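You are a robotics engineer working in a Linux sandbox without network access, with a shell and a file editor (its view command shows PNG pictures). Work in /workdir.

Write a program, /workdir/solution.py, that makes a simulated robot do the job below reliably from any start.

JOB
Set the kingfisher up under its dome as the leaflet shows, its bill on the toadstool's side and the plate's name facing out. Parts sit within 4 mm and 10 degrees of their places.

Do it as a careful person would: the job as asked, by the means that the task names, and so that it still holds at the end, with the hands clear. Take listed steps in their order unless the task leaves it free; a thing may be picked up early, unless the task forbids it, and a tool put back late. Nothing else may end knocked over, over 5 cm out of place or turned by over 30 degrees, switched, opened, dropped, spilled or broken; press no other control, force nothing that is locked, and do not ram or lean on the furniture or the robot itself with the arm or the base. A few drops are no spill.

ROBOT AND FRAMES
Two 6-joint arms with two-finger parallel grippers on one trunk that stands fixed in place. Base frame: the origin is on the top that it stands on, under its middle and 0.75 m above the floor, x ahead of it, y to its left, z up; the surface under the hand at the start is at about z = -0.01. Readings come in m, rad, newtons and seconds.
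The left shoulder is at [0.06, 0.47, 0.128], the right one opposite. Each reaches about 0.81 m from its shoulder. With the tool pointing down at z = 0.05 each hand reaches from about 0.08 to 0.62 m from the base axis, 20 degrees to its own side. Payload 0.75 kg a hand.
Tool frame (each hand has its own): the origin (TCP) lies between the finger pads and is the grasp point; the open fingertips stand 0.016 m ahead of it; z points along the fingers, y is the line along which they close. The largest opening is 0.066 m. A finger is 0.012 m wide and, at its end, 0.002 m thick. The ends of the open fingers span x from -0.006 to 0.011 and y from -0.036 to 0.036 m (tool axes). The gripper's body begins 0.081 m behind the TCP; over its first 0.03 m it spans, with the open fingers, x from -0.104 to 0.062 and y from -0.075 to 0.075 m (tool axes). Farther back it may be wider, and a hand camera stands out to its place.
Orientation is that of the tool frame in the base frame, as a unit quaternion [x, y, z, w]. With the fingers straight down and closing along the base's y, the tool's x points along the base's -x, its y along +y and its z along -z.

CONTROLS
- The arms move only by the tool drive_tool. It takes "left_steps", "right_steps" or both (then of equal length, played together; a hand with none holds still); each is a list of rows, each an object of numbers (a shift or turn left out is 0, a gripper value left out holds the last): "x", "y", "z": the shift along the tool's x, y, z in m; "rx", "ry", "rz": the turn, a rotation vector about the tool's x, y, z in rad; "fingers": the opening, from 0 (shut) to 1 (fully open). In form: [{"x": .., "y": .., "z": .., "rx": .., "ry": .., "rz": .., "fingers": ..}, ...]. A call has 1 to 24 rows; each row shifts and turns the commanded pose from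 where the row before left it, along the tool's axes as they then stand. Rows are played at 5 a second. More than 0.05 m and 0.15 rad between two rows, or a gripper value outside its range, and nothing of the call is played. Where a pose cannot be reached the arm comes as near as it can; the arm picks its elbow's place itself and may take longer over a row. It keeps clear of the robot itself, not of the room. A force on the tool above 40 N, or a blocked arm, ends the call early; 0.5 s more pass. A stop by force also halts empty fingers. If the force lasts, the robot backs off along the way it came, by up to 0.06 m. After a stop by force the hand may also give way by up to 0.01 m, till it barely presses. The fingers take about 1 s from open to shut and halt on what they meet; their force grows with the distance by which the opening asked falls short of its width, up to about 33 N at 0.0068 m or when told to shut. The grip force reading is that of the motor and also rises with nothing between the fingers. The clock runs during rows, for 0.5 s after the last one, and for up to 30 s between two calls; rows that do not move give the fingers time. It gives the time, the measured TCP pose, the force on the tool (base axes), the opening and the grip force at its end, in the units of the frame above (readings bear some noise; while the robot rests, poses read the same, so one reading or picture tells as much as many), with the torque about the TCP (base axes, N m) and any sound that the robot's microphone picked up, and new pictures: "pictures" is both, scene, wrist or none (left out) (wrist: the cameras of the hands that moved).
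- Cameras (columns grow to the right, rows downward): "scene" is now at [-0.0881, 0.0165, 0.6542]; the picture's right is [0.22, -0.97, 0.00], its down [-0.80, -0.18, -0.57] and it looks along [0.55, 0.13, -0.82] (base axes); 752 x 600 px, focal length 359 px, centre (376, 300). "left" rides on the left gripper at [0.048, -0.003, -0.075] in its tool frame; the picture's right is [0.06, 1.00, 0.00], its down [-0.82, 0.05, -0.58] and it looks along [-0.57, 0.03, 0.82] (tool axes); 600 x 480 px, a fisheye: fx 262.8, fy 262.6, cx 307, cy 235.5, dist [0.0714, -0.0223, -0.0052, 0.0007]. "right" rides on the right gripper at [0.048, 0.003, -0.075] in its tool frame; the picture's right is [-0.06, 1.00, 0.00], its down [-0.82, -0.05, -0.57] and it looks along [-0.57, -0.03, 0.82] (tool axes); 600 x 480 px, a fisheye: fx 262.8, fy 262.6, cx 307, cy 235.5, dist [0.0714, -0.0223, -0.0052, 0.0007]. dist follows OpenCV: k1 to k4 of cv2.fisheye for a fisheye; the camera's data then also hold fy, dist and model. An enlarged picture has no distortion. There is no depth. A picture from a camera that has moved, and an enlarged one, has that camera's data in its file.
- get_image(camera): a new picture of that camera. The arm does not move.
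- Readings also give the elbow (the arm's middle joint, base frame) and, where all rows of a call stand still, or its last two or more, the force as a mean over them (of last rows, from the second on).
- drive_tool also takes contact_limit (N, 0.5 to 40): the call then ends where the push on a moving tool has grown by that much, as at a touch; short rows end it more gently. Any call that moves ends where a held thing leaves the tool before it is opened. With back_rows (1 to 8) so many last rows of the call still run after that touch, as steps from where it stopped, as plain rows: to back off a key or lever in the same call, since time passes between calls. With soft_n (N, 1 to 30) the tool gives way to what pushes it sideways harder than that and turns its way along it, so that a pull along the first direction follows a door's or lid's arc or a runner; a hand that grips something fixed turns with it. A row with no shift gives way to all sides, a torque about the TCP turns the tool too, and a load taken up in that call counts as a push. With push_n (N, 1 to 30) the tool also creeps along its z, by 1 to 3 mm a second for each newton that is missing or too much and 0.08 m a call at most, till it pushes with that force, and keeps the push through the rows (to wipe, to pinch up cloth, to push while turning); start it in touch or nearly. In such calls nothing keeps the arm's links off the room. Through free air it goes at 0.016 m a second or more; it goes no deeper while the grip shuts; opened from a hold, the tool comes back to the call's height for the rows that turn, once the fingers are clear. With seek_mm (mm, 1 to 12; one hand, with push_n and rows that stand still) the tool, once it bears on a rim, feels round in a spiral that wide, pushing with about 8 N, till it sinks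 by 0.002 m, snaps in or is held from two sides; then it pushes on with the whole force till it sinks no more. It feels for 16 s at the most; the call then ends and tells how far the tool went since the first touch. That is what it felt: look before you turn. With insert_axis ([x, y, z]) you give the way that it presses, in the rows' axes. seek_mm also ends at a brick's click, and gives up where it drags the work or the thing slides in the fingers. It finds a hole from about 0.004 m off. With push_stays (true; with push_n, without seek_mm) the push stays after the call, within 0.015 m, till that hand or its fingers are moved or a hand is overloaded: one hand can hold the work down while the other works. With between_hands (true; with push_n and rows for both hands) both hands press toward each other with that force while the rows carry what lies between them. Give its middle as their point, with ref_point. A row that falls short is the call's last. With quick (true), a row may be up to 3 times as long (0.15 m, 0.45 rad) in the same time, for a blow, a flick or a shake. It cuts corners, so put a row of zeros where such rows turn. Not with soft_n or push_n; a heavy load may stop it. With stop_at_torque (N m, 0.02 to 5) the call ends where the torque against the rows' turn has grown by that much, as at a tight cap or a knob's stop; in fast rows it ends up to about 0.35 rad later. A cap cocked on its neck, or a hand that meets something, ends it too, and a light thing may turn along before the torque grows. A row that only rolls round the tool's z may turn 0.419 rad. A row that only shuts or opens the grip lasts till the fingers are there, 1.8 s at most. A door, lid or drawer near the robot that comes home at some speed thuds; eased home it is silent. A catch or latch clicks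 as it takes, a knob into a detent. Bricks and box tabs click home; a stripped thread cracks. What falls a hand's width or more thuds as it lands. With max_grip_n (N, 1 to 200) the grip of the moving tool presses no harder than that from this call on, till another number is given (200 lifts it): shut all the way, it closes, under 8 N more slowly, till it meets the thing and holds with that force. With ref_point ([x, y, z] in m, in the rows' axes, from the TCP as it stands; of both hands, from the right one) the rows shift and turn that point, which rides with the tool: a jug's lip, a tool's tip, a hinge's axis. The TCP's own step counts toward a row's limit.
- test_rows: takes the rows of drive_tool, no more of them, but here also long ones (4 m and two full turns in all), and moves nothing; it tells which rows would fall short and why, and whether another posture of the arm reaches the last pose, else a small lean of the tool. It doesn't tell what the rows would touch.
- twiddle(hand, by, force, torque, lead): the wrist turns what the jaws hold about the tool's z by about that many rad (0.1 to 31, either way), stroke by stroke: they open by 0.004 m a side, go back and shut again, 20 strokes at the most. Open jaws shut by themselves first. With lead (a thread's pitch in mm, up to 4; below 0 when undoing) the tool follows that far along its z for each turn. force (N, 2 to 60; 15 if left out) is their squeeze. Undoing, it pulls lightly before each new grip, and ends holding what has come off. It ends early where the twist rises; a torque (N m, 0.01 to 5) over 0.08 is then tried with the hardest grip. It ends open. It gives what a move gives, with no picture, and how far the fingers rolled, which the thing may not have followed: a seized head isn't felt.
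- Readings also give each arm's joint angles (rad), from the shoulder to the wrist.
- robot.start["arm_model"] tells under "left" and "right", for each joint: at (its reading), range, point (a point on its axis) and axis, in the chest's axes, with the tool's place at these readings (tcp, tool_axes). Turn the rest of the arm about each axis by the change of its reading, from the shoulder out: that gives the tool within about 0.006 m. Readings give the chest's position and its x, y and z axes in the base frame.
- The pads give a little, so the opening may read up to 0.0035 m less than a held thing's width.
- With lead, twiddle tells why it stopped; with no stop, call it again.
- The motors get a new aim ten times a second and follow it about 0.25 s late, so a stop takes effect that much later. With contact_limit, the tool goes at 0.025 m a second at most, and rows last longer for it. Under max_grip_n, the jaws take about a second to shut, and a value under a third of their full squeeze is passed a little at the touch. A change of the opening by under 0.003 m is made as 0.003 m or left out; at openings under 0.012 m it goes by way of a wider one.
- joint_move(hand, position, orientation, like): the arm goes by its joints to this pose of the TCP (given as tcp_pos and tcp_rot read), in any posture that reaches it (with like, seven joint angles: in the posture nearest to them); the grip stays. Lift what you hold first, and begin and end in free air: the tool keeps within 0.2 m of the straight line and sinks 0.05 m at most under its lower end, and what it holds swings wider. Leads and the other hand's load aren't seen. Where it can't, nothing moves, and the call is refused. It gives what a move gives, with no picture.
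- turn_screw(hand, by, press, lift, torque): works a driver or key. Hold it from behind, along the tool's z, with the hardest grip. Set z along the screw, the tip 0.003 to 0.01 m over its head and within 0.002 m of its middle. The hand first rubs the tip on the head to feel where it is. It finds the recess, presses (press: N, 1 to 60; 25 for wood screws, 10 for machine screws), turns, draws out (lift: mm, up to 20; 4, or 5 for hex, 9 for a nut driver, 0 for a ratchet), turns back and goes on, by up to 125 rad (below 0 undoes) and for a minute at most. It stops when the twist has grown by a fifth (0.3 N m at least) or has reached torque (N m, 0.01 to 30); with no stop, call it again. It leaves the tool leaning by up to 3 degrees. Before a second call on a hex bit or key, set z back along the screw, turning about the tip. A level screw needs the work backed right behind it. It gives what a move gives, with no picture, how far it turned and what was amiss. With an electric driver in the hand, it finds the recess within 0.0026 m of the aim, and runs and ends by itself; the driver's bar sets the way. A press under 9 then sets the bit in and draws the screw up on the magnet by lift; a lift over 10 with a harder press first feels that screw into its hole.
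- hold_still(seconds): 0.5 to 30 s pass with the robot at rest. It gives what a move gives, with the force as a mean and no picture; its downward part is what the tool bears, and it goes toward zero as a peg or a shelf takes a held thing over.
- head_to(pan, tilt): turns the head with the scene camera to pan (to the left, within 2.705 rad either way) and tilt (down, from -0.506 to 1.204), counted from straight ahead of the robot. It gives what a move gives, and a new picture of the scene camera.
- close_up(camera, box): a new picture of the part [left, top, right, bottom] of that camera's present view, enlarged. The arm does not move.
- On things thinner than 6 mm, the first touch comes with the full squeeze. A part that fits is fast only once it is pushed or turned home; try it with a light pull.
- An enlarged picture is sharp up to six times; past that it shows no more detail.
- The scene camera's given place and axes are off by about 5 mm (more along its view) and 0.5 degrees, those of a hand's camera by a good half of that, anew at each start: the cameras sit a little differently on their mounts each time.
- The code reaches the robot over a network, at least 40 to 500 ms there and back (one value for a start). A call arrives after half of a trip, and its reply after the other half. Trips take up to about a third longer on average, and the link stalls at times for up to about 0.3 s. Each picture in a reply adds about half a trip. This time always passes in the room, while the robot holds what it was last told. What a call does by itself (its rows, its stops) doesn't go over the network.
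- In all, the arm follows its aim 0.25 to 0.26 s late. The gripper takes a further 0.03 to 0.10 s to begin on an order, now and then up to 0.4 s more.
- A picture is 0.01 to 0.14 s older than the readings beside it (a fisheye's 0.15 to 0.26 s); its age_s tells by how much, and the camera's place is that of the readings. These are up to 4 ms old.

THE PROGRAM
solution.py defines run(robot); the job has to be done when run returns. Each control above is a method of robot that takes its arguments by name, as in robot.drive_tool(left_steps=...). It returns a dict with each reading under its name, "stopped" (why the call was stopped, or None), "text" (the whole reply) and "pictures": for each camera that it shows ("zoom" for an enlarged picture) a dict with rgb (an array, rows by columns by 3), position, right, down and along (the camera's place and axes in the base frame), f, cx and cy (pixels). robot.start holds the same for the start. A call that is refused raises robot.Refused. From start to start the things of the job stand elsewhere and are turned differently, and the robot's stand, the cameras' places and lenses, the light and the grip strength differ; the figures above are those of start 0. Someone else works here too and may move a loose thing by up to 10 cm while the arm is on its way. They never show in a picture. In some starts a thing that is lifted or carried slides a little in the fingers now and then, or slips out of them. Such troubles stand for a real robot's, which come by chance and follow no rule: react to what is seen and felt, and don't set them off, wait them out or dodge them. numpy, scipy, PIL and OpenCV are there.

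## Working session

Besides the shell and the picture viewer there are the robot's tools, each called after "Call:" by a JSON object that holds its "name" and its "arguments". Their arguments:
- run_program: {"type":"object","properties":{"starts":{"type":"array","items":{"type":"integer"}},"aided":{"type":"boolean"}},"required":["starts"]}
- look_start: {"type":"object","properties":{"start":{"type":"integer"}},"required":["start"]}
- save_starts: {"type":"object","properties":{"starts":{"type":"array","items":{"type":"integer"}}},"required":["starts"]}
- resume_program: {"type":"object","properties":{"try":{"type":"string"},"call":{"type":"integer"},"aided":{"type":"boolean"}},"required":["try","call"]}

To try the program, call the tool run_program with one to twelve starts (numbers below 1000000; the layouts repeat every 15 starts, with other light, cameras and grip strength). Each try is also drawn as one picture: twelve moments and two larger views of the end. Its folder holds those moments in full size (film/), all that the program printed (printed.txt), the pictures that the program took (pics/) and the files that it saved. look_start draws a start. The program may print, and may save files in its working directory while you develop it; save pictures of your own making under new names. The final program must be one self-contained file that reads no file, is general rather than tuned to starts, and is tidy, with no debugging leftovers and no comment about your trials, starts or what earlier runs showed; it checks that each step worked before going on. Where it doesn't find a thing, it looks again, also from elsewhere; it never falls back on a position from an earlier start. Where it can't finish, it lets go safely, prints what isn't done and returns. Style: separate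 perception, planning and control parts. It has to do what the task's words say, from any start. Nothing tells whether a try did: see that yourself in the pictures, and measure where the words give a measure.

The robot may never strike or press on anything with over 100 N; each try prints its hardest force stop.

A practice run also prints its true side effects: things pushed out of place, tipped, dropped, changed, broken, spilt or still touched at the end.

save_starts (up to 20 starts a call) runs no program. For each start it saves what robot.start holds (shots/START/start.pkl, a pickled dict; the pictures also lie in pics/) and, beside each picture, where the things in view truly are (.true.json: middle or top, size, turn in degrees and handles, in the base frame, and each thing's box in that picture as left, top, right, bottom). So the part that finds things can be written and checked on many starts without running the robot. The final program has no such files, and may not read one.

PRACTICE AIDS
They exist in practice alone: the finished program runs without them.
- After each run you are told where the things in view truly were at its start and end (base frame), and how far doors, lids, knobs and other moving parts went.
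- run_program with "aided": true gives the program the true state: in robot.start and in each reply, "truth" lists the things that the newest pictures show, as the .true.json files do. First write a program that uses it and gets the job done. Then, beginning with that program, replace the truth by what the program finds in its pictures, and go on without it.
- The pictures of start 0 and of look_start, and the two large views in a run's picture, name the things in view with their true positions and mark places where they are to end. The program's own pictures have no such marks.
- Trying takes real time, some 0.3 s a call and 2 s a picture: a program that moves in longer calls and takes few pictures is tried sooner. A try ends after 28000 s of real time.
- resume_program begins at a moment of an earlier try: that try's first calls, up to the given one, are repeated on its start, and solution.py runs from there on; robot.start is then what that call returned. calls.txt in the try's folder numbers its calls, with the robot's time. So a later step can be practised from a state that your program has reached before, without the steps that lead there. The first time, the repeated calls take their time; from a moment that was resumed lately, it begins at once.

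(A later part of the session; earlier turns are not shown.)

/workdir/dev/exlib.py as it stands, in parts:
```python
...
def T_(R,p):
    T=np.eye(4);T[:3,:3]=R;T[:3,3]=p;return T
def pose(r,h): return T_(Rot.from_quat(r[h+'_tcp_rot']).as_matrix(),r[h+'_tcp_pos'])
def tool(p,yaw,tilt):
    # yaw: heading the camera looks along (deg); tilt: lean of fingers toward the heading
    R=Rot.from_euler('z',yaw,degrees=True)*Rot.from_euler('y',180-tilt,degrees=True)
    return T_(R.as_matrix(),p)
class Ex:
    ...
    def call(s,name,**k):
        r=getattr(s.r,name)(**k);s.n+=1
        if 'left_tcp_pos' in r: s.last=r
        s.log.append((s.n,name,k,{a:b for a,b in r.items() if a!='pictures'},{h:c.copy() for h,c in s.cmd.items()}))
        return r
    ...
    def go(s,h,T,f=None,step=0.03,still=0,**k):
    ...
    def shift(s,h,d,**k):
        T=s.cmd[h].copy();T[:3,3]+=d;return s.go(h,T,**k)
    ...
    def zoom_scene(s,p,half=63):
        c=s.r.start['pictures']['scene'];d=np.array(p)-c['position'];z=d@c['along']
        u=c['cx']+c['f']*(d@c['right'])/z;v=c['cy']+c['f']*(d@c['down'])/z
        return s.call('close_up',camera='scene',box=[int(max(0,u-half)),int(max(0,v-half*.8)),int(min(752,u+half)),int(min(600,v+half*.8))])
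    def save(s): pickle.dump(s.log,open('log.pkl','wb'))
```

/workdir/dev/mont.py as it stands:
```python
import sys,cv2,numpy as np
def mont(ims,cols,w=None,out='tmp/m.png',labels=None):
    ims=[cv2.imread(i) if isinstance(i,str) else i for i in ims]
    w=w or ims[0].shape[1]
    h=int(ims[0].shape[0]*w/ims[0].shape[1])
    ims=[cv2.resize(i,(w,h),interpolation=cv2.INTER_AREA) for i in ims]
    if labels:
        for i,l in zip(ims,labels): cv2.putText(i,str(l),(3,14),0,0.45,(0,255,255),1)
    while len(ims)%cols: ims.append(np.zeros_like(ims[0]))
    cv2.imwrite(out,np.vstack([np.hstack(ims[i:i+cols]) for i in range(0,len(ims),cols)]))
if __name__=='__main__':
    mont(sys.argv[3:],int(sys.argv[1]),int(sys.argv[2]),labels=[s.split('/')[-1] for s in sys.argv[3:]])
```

```bash
cd /workdir; d=$(ls -d runs/* | tail -1); cat $d/printed.txt; ls $d/pics | tail -22; cat $d/pics/03[89]_zoom.json $d/pics/040_zoom.json; tail -8 $d/calls.txt
```

```text
/workdir/runs/003_start0 ['.link', 'solution.py', 'printed.txt', 'pics']
1 l [335.  99.  90.] [-0.1  5.2  1.5] [0.4  0.14 0.56] [-4.9, 6.7, -0.6] 0.0659 
t: 3.0
left_tcp_pos: [0.3349, 0.1042, 0.0915]
left_tcp_rot: [0.415, 0.901, -0.052, 0.116]
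left_contact_force: [-4.9, 6.7, -0.6]
left_wrist_torque: [0.25, 0.08, 0.01]
left_opening: 0.0659
left_gripper_force: 0.1
left_joint angles: [0.935, 0.251, 0.0, 1.728, -0.026, 0.909, 0.084]
left_elbow: [0.1379, 0.364, 0.4039]
right_tcp_pos: [0.3957, -0.469, 0.204]
right_tcp_rot: [-0.002, 1.0, 0.001, -0.005]
right_contact_force: [-0.4, -0.2, 0.3]
right_wrist_torque: [-0.09, 0.04, 0.01]
right_opening: 0.0659
right_gripper_force: 0.0
right_joint angles: [0.002, -0.068, 0.0, 1.73, 0.002, 1.491, -0.003]
right_elbow: [0.0989, -0.47, 0.431]
left joints allow a turn about the tool's z of: [3.142, -2.967]
chest position: [0.0002, -0.0001, 0.1279]
chest axes: [[1.0, 0.0, 0.0], [0.0, 1.0, 0.0], [0.0, 0.0, 1.0]]
head pan, tilt: [0.227, 0.967]
2 l [336.5  99.   90. ] [-0.4  3.   0.9] [ 0.22 -0.04  0.3 ] [-4.4, 5.6, 0.5] 0.0659 
3 l [338.  99.  90.] [-2.   2.8  0. ] [ 0.39 -0.01  0.06] [-4.9, 7.4, 0.8] 0.0659 
4 l [339.5  99.   90. ] [-2.3  1.2  0.1] [0.29 0.04 0.04] [-5.3, 6.5, -1.2] 0.0659 
5 l [341.  99.  90.] [-1.5  1.2  0.2] [ 0.24 -0.07  0.05] [-5.1, 7.6, -2.0] 0.0659 
6 l [342.5  99.   90. ] [-1.6  0.8  0.6] [ 0.09 -0.12  0.04] [-6.8, 7.1, -1.8] 0.0659 
7 l [344.  99.  90.] [-1.6  1.   1.4] [ 0.14 -0.27  0.06] [-5.4, 7.7, -1.5] 0.0659 
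8 l [342.5  99.   90. ] [-0.2  1.1  1.3] [ 0.19 -0.17  0.06] [-4.4, 5.2, -1.4] 0.0659 
9 l [341.  99.  90.] [1.3 1.1 1.3] [ 0.09 -0.12  0.04] [-2.5, 4.0, -0.6] 0.0659 
10 l [339.5  99.   90. ] [2.5 0.8 1.3] [ 0.09 -0.12  0.04] [0.3, -0.2, 1.6] 0.0659 
11 l [338.  99.  90.] [ 2.6 -0.1  1. ] [ 0.18 -0.16  0.16] [1.4, -1.0, 0.4] 0.0659 
12 l [336.5  99.   90. ] [ 2.3 -0.4  0.1] [ 0.23 -0.06  0.15] [2.1, -3.3, 2.7] 0.0659 
13 l [335.  99.  90.] [ 2.   0.2 -1.3] [0.43 0.1  0.15] [3.8, -3.5, 2.0] 0.0659 
14 l [335.  100.5  90. ] [ 0.8  0.4 -3.7] [0.63 0.27 0.2 ] [3.5, -5.5, 1.7] 0.0659 
15 l [335. 102.  90.] [ 0.4 -0.4 -4.7] [0.83 0.43 0.2 ] [4.4, -6.2, 0.8] 0.0659 
16 l [335.  103.5  90. ] [ 0.1 -1.6 -5.5] [0.84 0.42 0.1 ] [2.8, -5.4, 1.3] 0.0659 
17 l [335. 105.  90.] [ 0.3 -0.4 -7.7] [1.21 0.63 0.01] [4.4, -6.5, 0.6] 0.0659 
18 l [335.  106.5  90. ] [ 0.3 -1.  -8.6] [ 1.25  0.73 -0.  ] [5.5, -7.1, 0.6] 0.0659 
19 l [335. 108.  90.] [  0.2  -0.8 -10.2] [1.36 0.68 0.01] [4.8, -8.5, 0.2] 0.0659 
20 l [335.  106.5  90. ] [  0.2   0.7 -10.2] [1.36 0.68 0.01] [3.5, -6.0, -1.0] 0.0659 
21 l [335. 105.  90.] [  0.2   2.2 -10.2] [1.36 0.68 0.01] [3.2, -4.9, -1.7] 0.0659 
22 l [335.  103.5  90. ] [  0.1   3.6 -10.2] [1.39 0.79 0.11] [0.1, 1.0, -1.7] 0.0659 
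23 l [335. 102.  90.] [-0.3  4.1 -9.7] [1.24 0.74 0.1 ] [-1.4, 4.2, -2.7] 0.0659 
24 l [335.  100.5  90. ] [ 0.3  2.6 -6.8] [0.84 0.42 0.1 ] [-3.3, 4.9, -2.1] 0.0659 
25 l [335.  99.  90.] [ 0.5  2.5 -5.3] [0.64 0.26 0.1 ] [-3.0, 4.8, -2.0] 0.0659 
26 l [335.   99.   91.5] [ 0.9  2.2 -6.1] [0.64 0.26 0.1 ] [-3.3, 5.4, -2.7] 0.0659 
27 l [335.  99.  93.] [ 1.   2.3 -6.2] [0.68 0.37 0.2 ] [-2.4, 5.2, -2.9] 0.0659 
28 l [335.   99.   94.5] [ 0.6  2.2 -7.7] [0.83 0.43 0.2 ] [-1.5, 3.2, -3.3] 0.0659 
29 l [335.  99.  96.] [ 0.4  2.4 -9. ] [0.94 0.63 0.09] [-1.7, 3.0, -3.2] 0.0659 
30 l [335.   99.   97.5] [ 0.2  2.4 -9.5] [1.04 0.58 0.1 ] [-1.9, 3.0, -3.6] 0.0659 
31 l [335.  99.  99.] [  0.2   2.2 -10.4] [1.09 0.68 0.09] [-0.8, 3.5, -3.7] 0.0659 
32 l [335.   99.   97.5] [ 0.2  2.2 -8.9] [1.09 0.68 0.09] [-1.1, 2.3, -2.5] 0.0659 
33 l [335.  99.  96.] [ 0.2  2.2 -7.4] [1.09 0.68 0.09] [-0.2, 0.7, -1.5] 0.0659 
34 l [335.   99.   94.5] [ 0.9  1.6 -5.8] [0.88 0.53 0.2 ] [1.5, -0.3, -0.9] 0.0659 
35 l [335.  99.  93.] [ 1.1  0.5 -3.9] [0.63 0.27 0.2 ] [2.8, -2.0, 1.6] 0.0659 
36 l [335.   99.   91.5] [ 1.7 -0.2 -2.3] [0.47 0.2  0.15] [2.2, -3.7, 3.1] 0.0659 
37 l [335.  99.  90.] [ 1.8 -0.4 -1.3] [ 0.38 -0.01  0.16] [2.8, -3.5, 2.1] 0.0659 
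1.55 times; it has an f, cx and cy of its own dict_keys(['stopped', 'text', '1.55 times; it has an f, cx and cy of its own', 'pictures'])
0.53 times; it has an f, cx and cy of its own
3.61 times; it has an f, cx and cy of its own
41 l [335.  99.  90.] [ 1.9 -0.3 -1.3] [ 0.38 -0.01  0.16] [1.9, -2.7, 1.6] 0.0 
43 l [335.  99.  90.] [ 1.9 -0.3 -1.3] [ 0.38 -0.01  0.16] [-1.8, 3.2, -1.9] 0.02 
44 l [335.  99.  90.] [ 1.9 -0.3 -1.3] [ 0.38 -0.01  0.16] [-2.1, 3.3, -1.8] 0.0659 
46 l [335.  99. 290.] [  0.8   2.4 -10.4] [0.98 0.25 0.39] [-2.6, 5.0, -5.0] 0.0659 
47 jm [ 3.3 -3.  -6.7] [ 0.9   1.   -0.21] [0.569, -0.33, 0.0, 1.71, 0.073, 1.536, -0.3] None
48 l [300. 300. 300.] [ 2.7 -2.3 -7.8] [ 0.99  1.23 -0.07] [6.3, -5.4, 5.3] 0.0659 
49 l [300. 300. 300.] [ 2.7 -2.3 -7.8] [ 0.99  1.23 -0.07] [6.6, -5.2, 5.7] 0.0659 
{'stopped': None, 'text': 'left hand would fall short: row 2 (row 2: the arm is stretched; short by 0.349 m and 0.0 rad; no clear posture reaches the last pose from here)', 'left hand would fall short': 'row 2 (row 2: the arm is stretched; short by 0.349 m and 0.0 rad; no clear posture reaches the last pose from here)', 'pictures': {}}
039_left.json
039_left.png
040_left.json
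040_left.png
041_left.json
041_left.png
042_left.json
042_left.png
044_zoom.json
044_zoom.png
045_zoom.json
045_zoom.png
046_zoom.json
046_zoom.png
047_left.json
047_left.png
048_zoom.json
048_zoom.png
049_left.json
049_left.png
052_zoom.json
052_zoom.png
43 42.2 s drive_tool
44 43.8 s drive_tool
45 43.9 s close_up
46 46.1 s drive_tool
47 47.6 s joint_move
48 48.5 s drive_tool
49 50.4 s drive_tool
50 50.5 s test_rows
cat: 'runs/003_start0/pics/03[89]_zoom.json': No such file or directory
cat: runs/003_start0/pics/040_zoom.json: No such file or directory
```

```bash
cd /workdir; d=runs/003_start0/pics; for i in 042_left 044_zoom 045_zoom 046_zoom 048_zoom; do cat $d/$i.json; echo; done; python3 dev/mont.py 3 600 $d/042_left.png $d/044_zoom.png $d/045_zoom.png $d/047_left.png $d/048_zoom.png $d/052_zoom.png
```

```text
{"position": [0.2925, 0.1466, 0.1498], "right": [0.7264, 0.6872, -0.0129], "down": [0.4515, -0.4629, 0.7628], "along": [0.5182, -0.5599, -0.6465], "f": 262.8, "cx": 307.0, "cy": 235.5, "fy": 262.6, "dist": [0.0714, -0.0223, -0.0052, 0.0007], "model": "fisheye", "age_s": 0.212}
{"position": [0.2925, 0.1466, 0.1497], "right": [0.7264, 0.6872, -0.013], "down": [0.4515, -0.4628, 0.7629], "along": [0.5182, -0.56, -0.6464], "f": 408.1, "cx": 317.6, "cy": 421.0, "age_s": 0.183}
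{"position": [0.2925, 0.1466, 0.1497], "right": [0.7264, 0.6872, -0.013], "down": [0.4515, -0.4628, 0.7629], "along": [0.5182, -0.56, -0.6464], "f": 139.9, "cx": 299.8, "cy": 299.8, "age_s": 0.211}
{"position": [0.2925, 0.1466, 0.1497], "right": [0.7264, 0.6872, -0.013], "down": [0.4515, -0.4628, 0.7629], "along": [0.5182, -0.56, -0.6464], "f": 948.7, "cx": 1009.4, "cy": 736.7, "age_s": 0.205}
{"position": [0.2925, 0.1466, 0.1497], "right": [0.7261, 0.6875, -0.0125], "down": [0.4514, -0.4628, 0.7629], "along": [0.5186, -0.5596, -0.6464], "f": 991.1, "cx": 308.3, "cy": 443.7, "age_s": 0.198}
```

View /workdir/tmp/m.png

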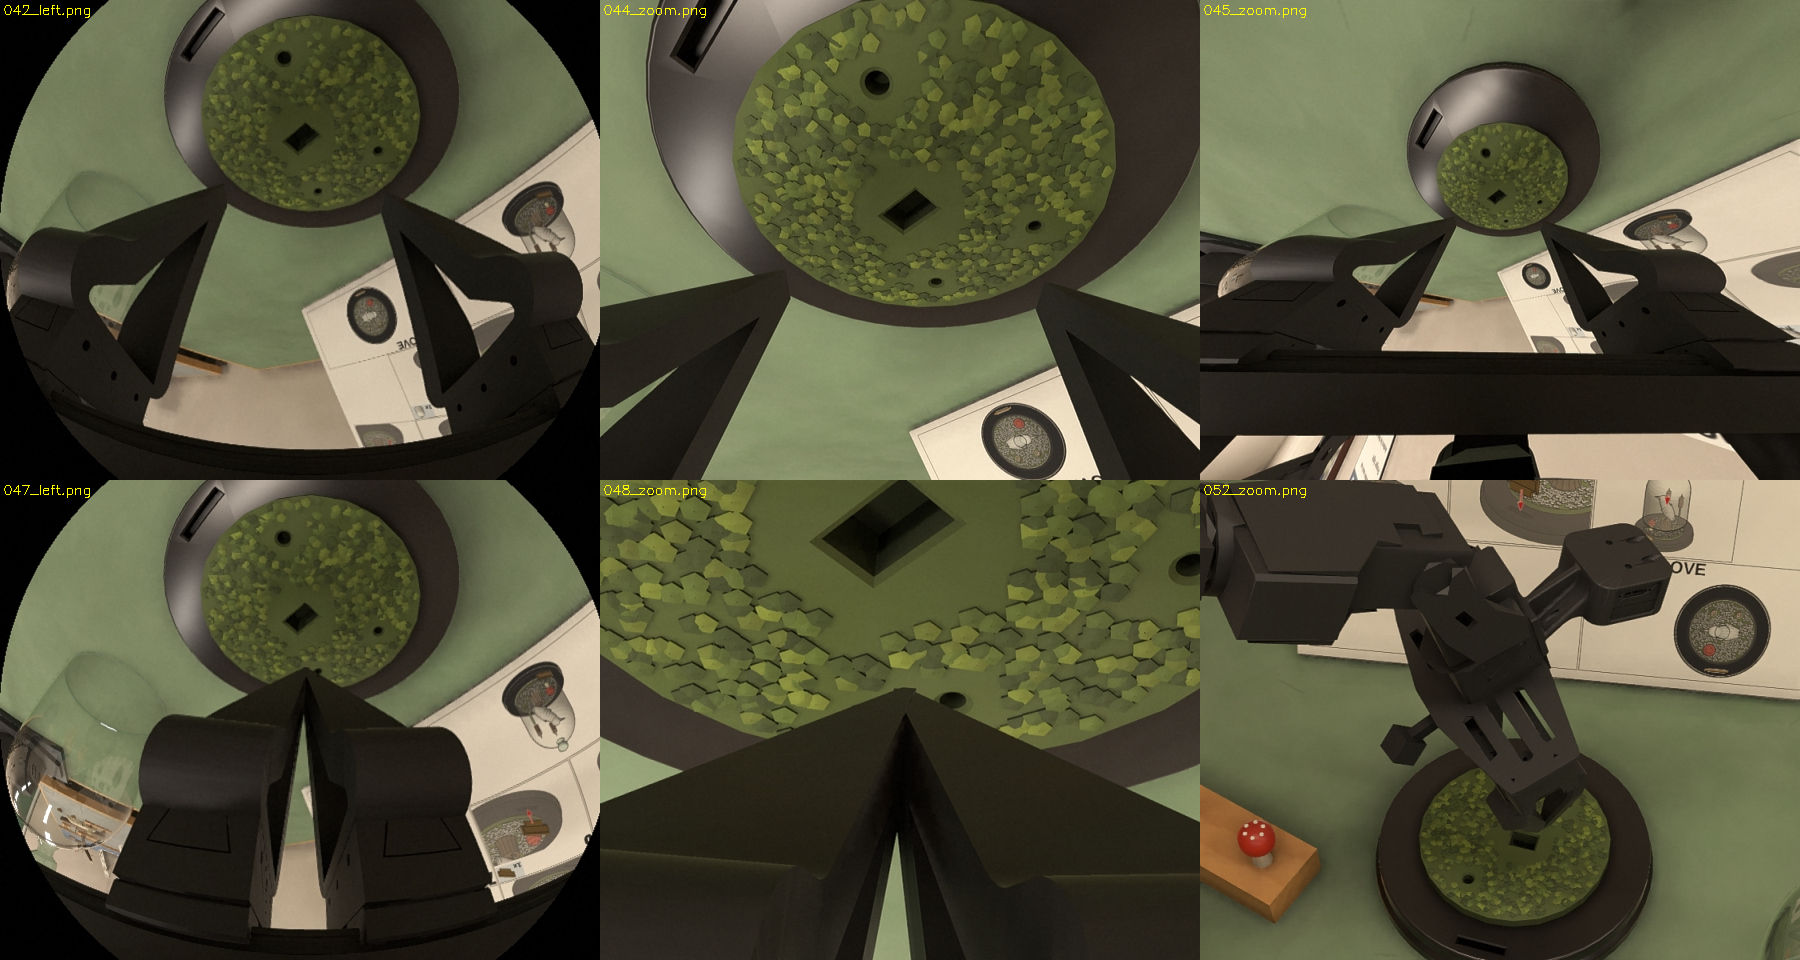

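```bash
cd /workdir; cat > dev/kin0.py <<'E'
import numpy as np
from scipy.spatial.transform import Rotation as Rot
class Kin:
    def __init__(s,start,h):
        m=start['arm_model'][h];c=np.array(start['chest position'])
        s.J=[0,1,3,4,5,6]
        s.q0=np.array(m['at'])[s.J];s.P=np.array(m['point'])[s.J]+c;A=np.array(m['axis'])[s.J];s.A=A/np.linalg.norm(A,axis=1)[:,None]
        s.T0=np.eye(4);s.T0[:3,:3]=Rot.from_matrix(np.array(m['tool_axes']).T).as_matrix();s.T0[:3,3]=m['tcp']+c
    def fk(s,q,jac=False):
        T=np.eye(4);ax=[];pt=[]
        for a,p,d in zip(s.A,s.P,q-s.q0):
            ax.append(T[:3,:3]@a);pt.append(T[:3,:3]@p+T[:3,3])
            E=np.eye(4);E[:3,:3]=Rot.from_rotvec(a*d).as_matrix();E[:3,3]=p-E[:3,:3]@p;T=T@E
        T=T@s.T0
        if jac: return T,np.vstack([np.cross(ax,T[:3,3]-np.array(pt)).T,np.array(ax).T])
        return T
    def ik(s,T,q):
        q=q.copy()
        for i in range(10):
            F,J=s.fk(q,True);e=np.r_[T[:3,3]-F[:3,3],Rot.from_matrix(T[:3,:3]@F[:3,:3].T).as_rotvec()]
            q+=np.linalg.solve(J,e)
        return q
E
python3 - <<'E'
import sys,pickle,numpy as np
sys.path.insert(0,'dev')
from kin0 import *
from exlib import pose
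np.set_printoptions(suppress=True,precision=1,linewidth=200)
st=pickle.load(open('shots/0/start.pkl','rb'));K=Kin(st,'left')
q0=None
for n,name,k,r,c in pickle.load(open('runs/003_start0/log.pkl','rb')):
    if 'left_tcp_pos' not in r: continue
    q=np.array(r['left_joint angles'])[K.J];qc=K.ik(c['left'],q)
    if q0 is None:q0=q
    print(n,(q-q0)*1000,(qc-q)*1000,(K.fk(q)[:3,3]-r['left_tcp_pos'])*1000)
E
```

```text
1 [0. 0. 0. 0. 0. 0.] [ 5.7  9.6 -8.2  3.6 -8.2 -5.3] [ 0.4 -0.2 -0.1]
2 [ 0.  6. -7.  2. -1. -5.] [ 2.7  6.3 -5.2  2.6 -5.9 -3.7] [0.3 0.  0. ]
3 [ 0.  9. -7.  2. -3. -9.] [-0.2  6.  -9.1  3.6 -2.7 -3.2] [ 0.5  0.  -0.3]
4 [  0.  13. -14.   2.  -3.  -9.] [-3.1  4.7 -6.2  4.6 -1.4 -6.7] [ 0.5 -0.  -0. ]
5 [ -3.  16. -19.   2.  -3. -14.] [-3.1  4.4 -5.2  5.6 -0.1 -5.1] [ 0.2 -0.4  0.1]
6 [ -5.  18. -23.   2.  -3. -16.] [-4.   5.1 -5.3  6.5  1.2 -6.5] [ 0.2 -0.3  0.1]
7 [ -8.  20. -26.   3.  -1. -18.] [-3.8  5.8 -6.4  6.5  0.5 -7.9] [ 0.  -0.2 -0.7]
8 [ -8.  20. -26.   3.   0. -18.] [-1.   3.1 -2.3  5.5 -1.8 -4.5] [-0.  -0.1 -0.7]
9 [ -8.  20. -26.   3.   0. -18.] [ 1.9  0.4  1.8  4.6 -3.1 -1.1] [-0.  -0.1 -0.7]
10 [ -6.  20. -26.   3.   0. -16.] [ 2.9 -2.3  5.8  3.6 -4.4  0.3] [-0.5 -0.4 -0.7]
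11 [ -3.  20. -26.   3.   0. -12.] [ 2.8 -5.   9.9  2.6 -5.7 -0.2] [-0.2 -0.3 -0.4]
12 [ -1.  20. -23.   2.   0.  -9.] [ 3.7 -7.7 10.8  2.6 -6.9  0.3] [ 0.5  0.3 -0.5]
13 [  2.  20. -18.   2.   0.  -5.] [  3.7 -10.4   9.8   1.6  -8.2  -0.3] [ 0.2  0.1 -0.7]
14 [  2.  20. -11.   2.  -1.  -5.] [  1.5 -14.    8.2   2.3  -9.   -2.7] [ 0.2  0.  -0.5]
15 [ 2. 20. -7.  2. -3. -5.] [ -0.7 -17.6   9.6   3.   -8.8  -5.2] [ 0.1  0.  -0.7]
16 [ 2. 20. -5.  2. -5. -5.] [ -2.9 -21.2  13.    3.7  -8.6  -7.7] [ 0.3 -0.1 -0.5]
17 [ -1.  20.   2.   2.  -5. -11.] [ -2.1 -24.8  11.3   4.4 -10.3  -4.3] [-0.2 -0.2 -0.5]
18 [ -3.  20.   5.   2.  -7. -12.] [ -2.3 -28.4  13.6   5.1 -10.1  -5.8] [ 0.2 -0.1 -0.5]
19 [ -5.  20.  10.   2. -10. -14.] [ -2.5 -32.   13.9   5.8  -8.8  -6.4] [ 0.4 -0.4 -0.3]
20 [ -5.  20.  10.   2. -10. -14.] [ -0.3 -28.4   8.6   5.1  -7.1  -3.8] [ 0.4 -0.4 -0.3]
21 [ -5.  20.  10.   2. -10. -14.] [  1.9 -24.8   3.3   4.4  -5.3  -1.3] [ 0.4 -0.4 -0.3]
22 [ -5.  20.  10.   2. -10. -12.] [  4.1 -21.2  -2.    3.7  -3.6  -0.7] [ 0.5 -0.3 -0.3]
23 [ -3.  20.   9.   2. -10. -11.] [  4.3 -17.6  -6.4   3.   -1.8   0.8] [ 0.4 -0.1 -0.5]
24 [  0.  20.   0.   2. -10.  -7.] [  3.5 -14.   -2.8   2.3   0.   -0.7] [ 0.4 -0.3 -0.5]
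25 [ 2. 20. -5.  2. -8. -5.] [  3.7 -10.4  -3.2   1.6  -0.2  -0.3] [ 0.2 -0.2 -0.5]
26 [ 2. 20. -9.  2. -5. -5.] [  3.7 -12.3  -1.7   1.7   1.3  -0.4] [ 0.2 -0.4 -0.1]
27 [  2.  20. -12.   2.   2.  -5.] [  3.7 -14.2  -1.3   1.8  -1.2  -0.5] [-0.1 -0.2 -0.8]
28 [  2.  20. -14.   2.   4.  -5.] [  3.7 -16.1  -1.9   1.9   1.3  -0.6] [ 0.4 -0.3 -0.3]
29 [  2.  20. -14.   2.   7.  -5.] [  3.7 -18.   -4.5   1.9   2.8  -0.8] [ 0.3  0.  -0.6]
30 [  2.  20. -18.   2.  14.  -5.] [  3.7 -19.9  -3.2   2.    0.3  -0.9] [ 0.5  0.1 -0.7]
31 [  2.  20. -21.   2.  18.  -5.] [  3.7 -21.7  -2.9   2.1   0.9  -1. ] [ 0.6  0.2 -0.5]
32 [  2.  20. -21.   2.  18.  -5.] [  3.7 -19.9  -0.2   2.   -3.7  -0.9] [ 0.6  0.2 -0.5]
33 [  2.  20. -21.   2.  18.  -5.] [  3.7 -18.    2.5   1.9  -8.2  -0.8] [ 0.6  0.2 -0.5]
34 [  2.  20. -21.   2.  13.  -5.] [  3.7 -16.1   5.1   1.9  -7.7  -0.6] [ 0.4 -0.  -0.4]
35 [  4.  20. -21.   0.   7.  -4.] [  1.7 -14.2   7.7   3.8  -6.2  -1.5] [ 0.4 -0.2 -0.5]
36 [  4.  20. -21.   0.   4.  -4.] [  1.7 -12.3  10.3   3.7  -7.7  -1.4] [ 0.1  0.  -0.4]
37 [  4.  20. -19.   0.  -1.  -4.] [  1.7 -10.4  10.8   3.6  -7.2  -1.3] [ 0.2 -0.1 -0.3]
41 [  4.  20. -19.   0.  -1.  -2.] [  1.7 -10.4  10.8   3.6  -7.2  -3.3] [ 0.1 -0.2 -0.3]
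43 [  4.  20. -19.   0.  -1.  -2.] [  1.7 -10.4  10.8   3.6  -7.2  -3.3] [ 0.1 -0.2 -0.3]
44 [  4.  20. -19.   0.  -1.  -2.] [  1.7 -10.4  10.8   3.6  -7.2  -3.3] [ 0.1 -0.2 -0.3]
46 [   4.  -47. -574.    2.  632.  -14.] [  1.7   0.3 -34.5   6.5  16.3  -4.9] [ 0.1 -0.2 -0.4]
47 [-366. -581.  -18.   99.  627. -384.] [ 371.7  534.3 -590.5  -90.5   21.3  365.1] [ 0.3 -0.2  0.5]
48 [-368. -583.  -11.  101.  625. -386.] [ -4.3 -24.8  -1.4   3.8  -0.2  -1.9] [ 0.3 -0.2 -0.1]
49 [-368. -583.  -11.  101.  625. -386.] [ -4.3 -24.8  -1.4   3.8  -0.2  -1.9] [ 0.3 -0.2 -0.1]
```

```bash
cd /workdir; python3 - <<'E'
import sys,pickle,numpy as np
sys.path.insert(0,'dev')
from exlib import *
np.set_printoptions(suppress=True,precision=1,linewidth=200)
for s in range(8):
    st=pickle.load(open(f'shots/{s}/start.pkl','rb'))
    c=st['pictures']['left'];C=T_(np.c_[c['right'],c['down'],c['along']],c['position'])
    M=np.linalg.inv(pose(st,'left'))@C
    print(M[:3,3]*1000,Rot.from_matrix(M[:3,:3]).as_euler('ZXY',degrees=True),c['cx'],c['cy'],st['pictures']['scene']['position']*1000)
E
cat dev/exlib.py > solution.py; cat >> solution.py <<'E'
def look(p,yaw,tilt,dist):
    T=tool([0,0,0],yaw,tilt);R=T[:3,:3]
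    ray=np.array([-np.sin(.2),0,np.cos(.2)])
    T[:3,3]=np.array(p)-R@(np.array([0.048,0,-0.075])+ray*dist);return T
def run(robot):
    e=Ex(robot);h='left'
    Z=lambda b=[160,10,450,260],c='left': e.call('close_up',camera=c,box=b)
    e.go(h,tool([0.35,0.55,0.10],0,-20),pictures='wrist')
    for f in (1,0.6,0.3,0):
        e.shift(h,[0,0,0],f=f);Z([140,110,470,440]);Z([200,130,410,300])
    e.shift(h,[0,0,0.15],f=1)
    for p,views in (([0.306,0.312,0.04],[(-20,45,0.2),(-20,10,0.22),(-60,40,0.22)]),([0.335,0.099,0.02],[(-50,10,0.22),(-90,20,0.2),(0,25,0.2),(-50,40,0.2)]),([0.156,0.271,0.04],[(-10,25,0.2),(-10,45,0.2),(-100,0,0.2),(-190,30,0.2),(-190,55,0.2)])):
        for y,t,d in views:
            e.go(h,look(p,y,t,d));Z()
        e.shift(h,[0,0,0.08])
    e.shift(h,[0,0,-0.08]);Z([250,70,400,200])
    e.shift(h,[0,0,0.1])
    e.go(h,tool([0.25,0.15,0.3],-90,30))
    e.go(h,tool([0.25,0.1,0.35],-90,90));e.zoom_scene([0.25,0.2,0.35],130)
    T=e.cmd[h]@T_(Rot.from_euler('z',-45,degrees=True).as_matrix(),[0,0,0]);e.go(h,T);e.zoom_scene([0.25,0.2,0.35],130)
    T=e.cmd[h]@T_(Rot.from_euler('z',90,degrees=True).as_matrix(),[0,0,0]);e.go(h,T);e.zoom_scene([0.25,0.2,0.35],130)
    e.save()
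E
```

```text
[ 47.8  -2.9 -75.5] [ 86.5 -35.1  -0.1] 307.0 235.5 [-88.1  16.5 654.2]
[ 47.8  -2.8 -75.4] [ 86.6 -35.1   0. ] 307.0 235.5 [-87.8  28.9 659.3]
[ 47.9  -2.8 -75.7] [ 86.7 -35.1   0.1] 307.0 235.5 [-93.9  19.4 648.9]
[ 47.5  -2.7 -75.6] [ 86.6 -35.   -0. ] 307.0 235.5 [-88.2  30.1 659.5]
[ 47.9  -2.9 -75.3] [ 86.6 -35.1  -0.1] 307.0 235.5 [-95.7  12.8 645.8]
[ 47.4  -2.9 -75.3] [ 86.5 -35.   -0.1] 307.0 235.5 [-101.6   19.3  642.3]
[ 47.7  -2.9 -75.5] [ 86.5 -35.   -0.1] 307.0 235.5 [-99.3  27.5 646.8]
[ 47.8  -2.8 -75.7] [ 86.7 -35.   -0. ] 307.0 235.5 [-88.1   5.7 652.5]
```

Call:
{"name": "run_program", "arguments": {"starts": [0]}}

```text
start 0: the program ran to its end; ended at 61 s after 51 calls; force stops 0; side effects: none; picture: runs/004_start0/film.png
truly, at the start (base frame, m): stump middle [0.17, 0.345, 0.023], turned -101.0 degrees; bulrush middle [0.326, 0.369, 0.057], turned -109.0 degrees; bulrush middle [0.306, 0.312, 0.057], turned -109.0 degrees; toadstool middle [0.287, 0.255, 0.024], turned -109.0 degrees; wired kingfisher middle [0.159, 0.287, 0.042], turned -101.0 degrees; kingfisher plate middle [0.142, 0.197, 0.019], turned -101.0 degrees; knobbed dome middle [0.246, -0.123, 0.085], turned -120.0 degrees; groundwork block middle [0.306, 0.312, 0.002], turned -109.0 degrees; bird block middle [0.156, 0.271, 0.002], turned -101.0 degrees; mossy plinth middle [0.335, 0.099, 0.005], turned -94.0 degrees; kingfisher leaflet middle [0.595, 0.097, 0.123], turned -84.0 degrees
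truly, at the end (base frame, m): stump middle [0.17, 0.345, 0.023], turned -101.0 degrees; bulrush middle [0.326, 0.369, 0.057], turned -109.0 degrees; bulrush middle [0.306, 0.312, 0.057], turned -109.0 degrees; toadstool middle [0.287, 0.255, 0.024], turned -109.0 degrees; wired kingfisher middle [0.159, 0.287, 0.042], turned -101.0 degrees; kingfisher plate middle [0.142, 0.197, 0.019], turned -101.0 degrees; knobbed dome middle [0.246, -0.123, 0.085], turned -120.0 degrees; mossy plinth middle [0.335, 0.099, 0.005], turned -94.0 degrees; bird block middle [0.156, 0.271, 0.002], turned -101.0 degrees; groundwork block middle [0.306, 0.312, 0.002], turned -109.0 degrees; kingfisher leaflet middle [0.595, 0.097, 0.123], turned -84.0 degrees
1 l [350. 550. 100.] [-1.5 -4.8  1.6] [-0.43  0.04  0.19] [-7.3, -2.2, -0.6] 0.0659 
2 l [350. 550. 100.] [-1.4 -3.8  0.4] [-0.56  0.04  0.1 ] [-7.2, -2.3, 0.0] 0.0659 
5 l [350. 550. 100.] [-1.1 -3.7  0.2] [-0.56  0.04  0.1 ] [-6.2, -1.5, -0.6] 0.04 
8 l [350. 550. 100.] [-0.9 -3.7  0.3] [-0.56  0.04  0.1 ] [-7.6, -2.5, -0.3] 0.02 
11 l [350. 550. 100.] [-0.9 -3.6  0.6] [-0.56 -0.08  0.1 ] [-6.3, -1.6, -1.3] 0.0 
14 l [350. 550. 250.] [  3.6  -1.6 -13.2] [-0.81  1.2   0.03] [1.1, -0.5, -4.6] 0.0659 
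15 l [231.1 339.3 131.4] [ 0.2 -1.4  3.5] [-0.88 -0.48  0.23] [2.2, 1.4, 3.4] 0.0659 
17 l [287.  318.9 179.2] [-4.1  2.3  0.1] [-0.35 -0.9  -0.25] [-4.5, 2.4, -4.3] 0.0659 
19 l [262.5 387.4 150.5] [1.  0.3 1.8] [ 0.47 -0.65  0.02] [2.5, -0.1, 2.6] 0.0659 
21 l [262.5 387.4 230.5] [-1.   0.1 -5.7] [-0.39  0.55  0.02] [2.7, -1.2, -5.9] 0.0659 
22 l [322.  114.5 159.2] [ 0.2  3.3 -0. ] [-0.18 -0.29  0.23] [-5.1, 6.9, -4.0] 0.0659 
24 l [335.  132.6 136.5] [  0.    0.1 -10.9] [1.53 0.75 0.03] [7.1, -8.3, 0.2] 0.0659 
26 l [291.3  99.  133.2] [1.2 3.2 0.3] [ 0.05 -0.29 -0.22] [-2.0, 8.1, -1.9] 0.0659 
28 l [289.1 153.7 118. ] [ 1.  -0.8 -5.9] [ 1.55 -0.07 -0.09] [4.0, -7.4, -1.1] 0.0659 
30 l [289.1 153.7 198. ] [  1.5   0.1 -12.3] [1.5  0.27 0.13] [0.3, -2.0, -5.8] 0.0659 
31 l [113.  278.6 153.2] [ 4.3 -1.8 -2.9] [ 0.5  -1.02 -0.09] [-0.4, -6.4, -0.1] 0.0659 
33 l [ 77.5 284.8 131.4] [ 0.9 -1.   0.9] [-0.72  0.22  0.38] [-0.2, -0.5, 2.5] 0.0659 
35 l [154.6 262.9 161. ] [-0.8  1.7 -0.5] [-0.25 -0.96  0.1 ] [-3.2, 4.7, -4.3] 0.0659 
37 l [208.5 261.7 148.9] [-1.8  0.4 -0.9] [ 0.12 -0.6   0.45] [-6.4, 5.1, -2.7] 0.0659 
39 l [249.  254.6 116.2] [-1.6 -0.8  0.8] [ 0.09 -1.16 -0.06] [-6.7, 3.7, -1.6] 0.0659 
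41 l [249.  254.6 196.2] [  0.2  -1.3 -10.8] [ 1.01  1.08 -0.17] [-0.2, -0.4, -4.8] 0.0659 
42 l [249.  254.6 116.2] [ 2.9 -2.1  2.9] [-0.38 -0.76 -0.05] [1.2, -0.5, 4.2] 0.0659 
44 l [249.  254.6 216.2] [  2.   -1.7 -11.9] [1.07 1.07 0.18] [0.2, 0.1, -5.2] 0.0659 
45 l [250. 150. 300.] [  0.8  -0.6 -11.2] [ 1.49  0.94 -0.25] [0.6, -0.1, -2.9] 0.0659 
46 l [250. 100. 350.] [-0.5  1.3  4.1] [ 0.52 -1.43  0.4 ] [0.2, -0.4, 3.2] 0.0659 
48 l [250. 100. 350.] [-2.3  0.3  3.7] [-0.27 -1.46  0.24] [0.9, 0.9, 2.9] 0.0659 
50 l [250. 100. 350.] [-2.4  0.4  3. ] [-0.12 -0.72  0.14] [-0.8, -0.3, 2.9] 0.0659
```

```bash
cd /workdir; d=runs/004_start0/pics; f=($d/*zoom.png); python3 dev/mont.py 4 480 ${f[0]} ${f[@]:8:16} | head; echo ${#f[@]}; python3 dev/mont.py 4 480 ${f[0]} ${f[8]} ${f[9]} ${f[11]} ${f[13]} ${f[15]} ${f[17]} ${f[19]} ${f[20]} ${f[21]} ${f[22]} ${f[23]}
```

```text
24
```

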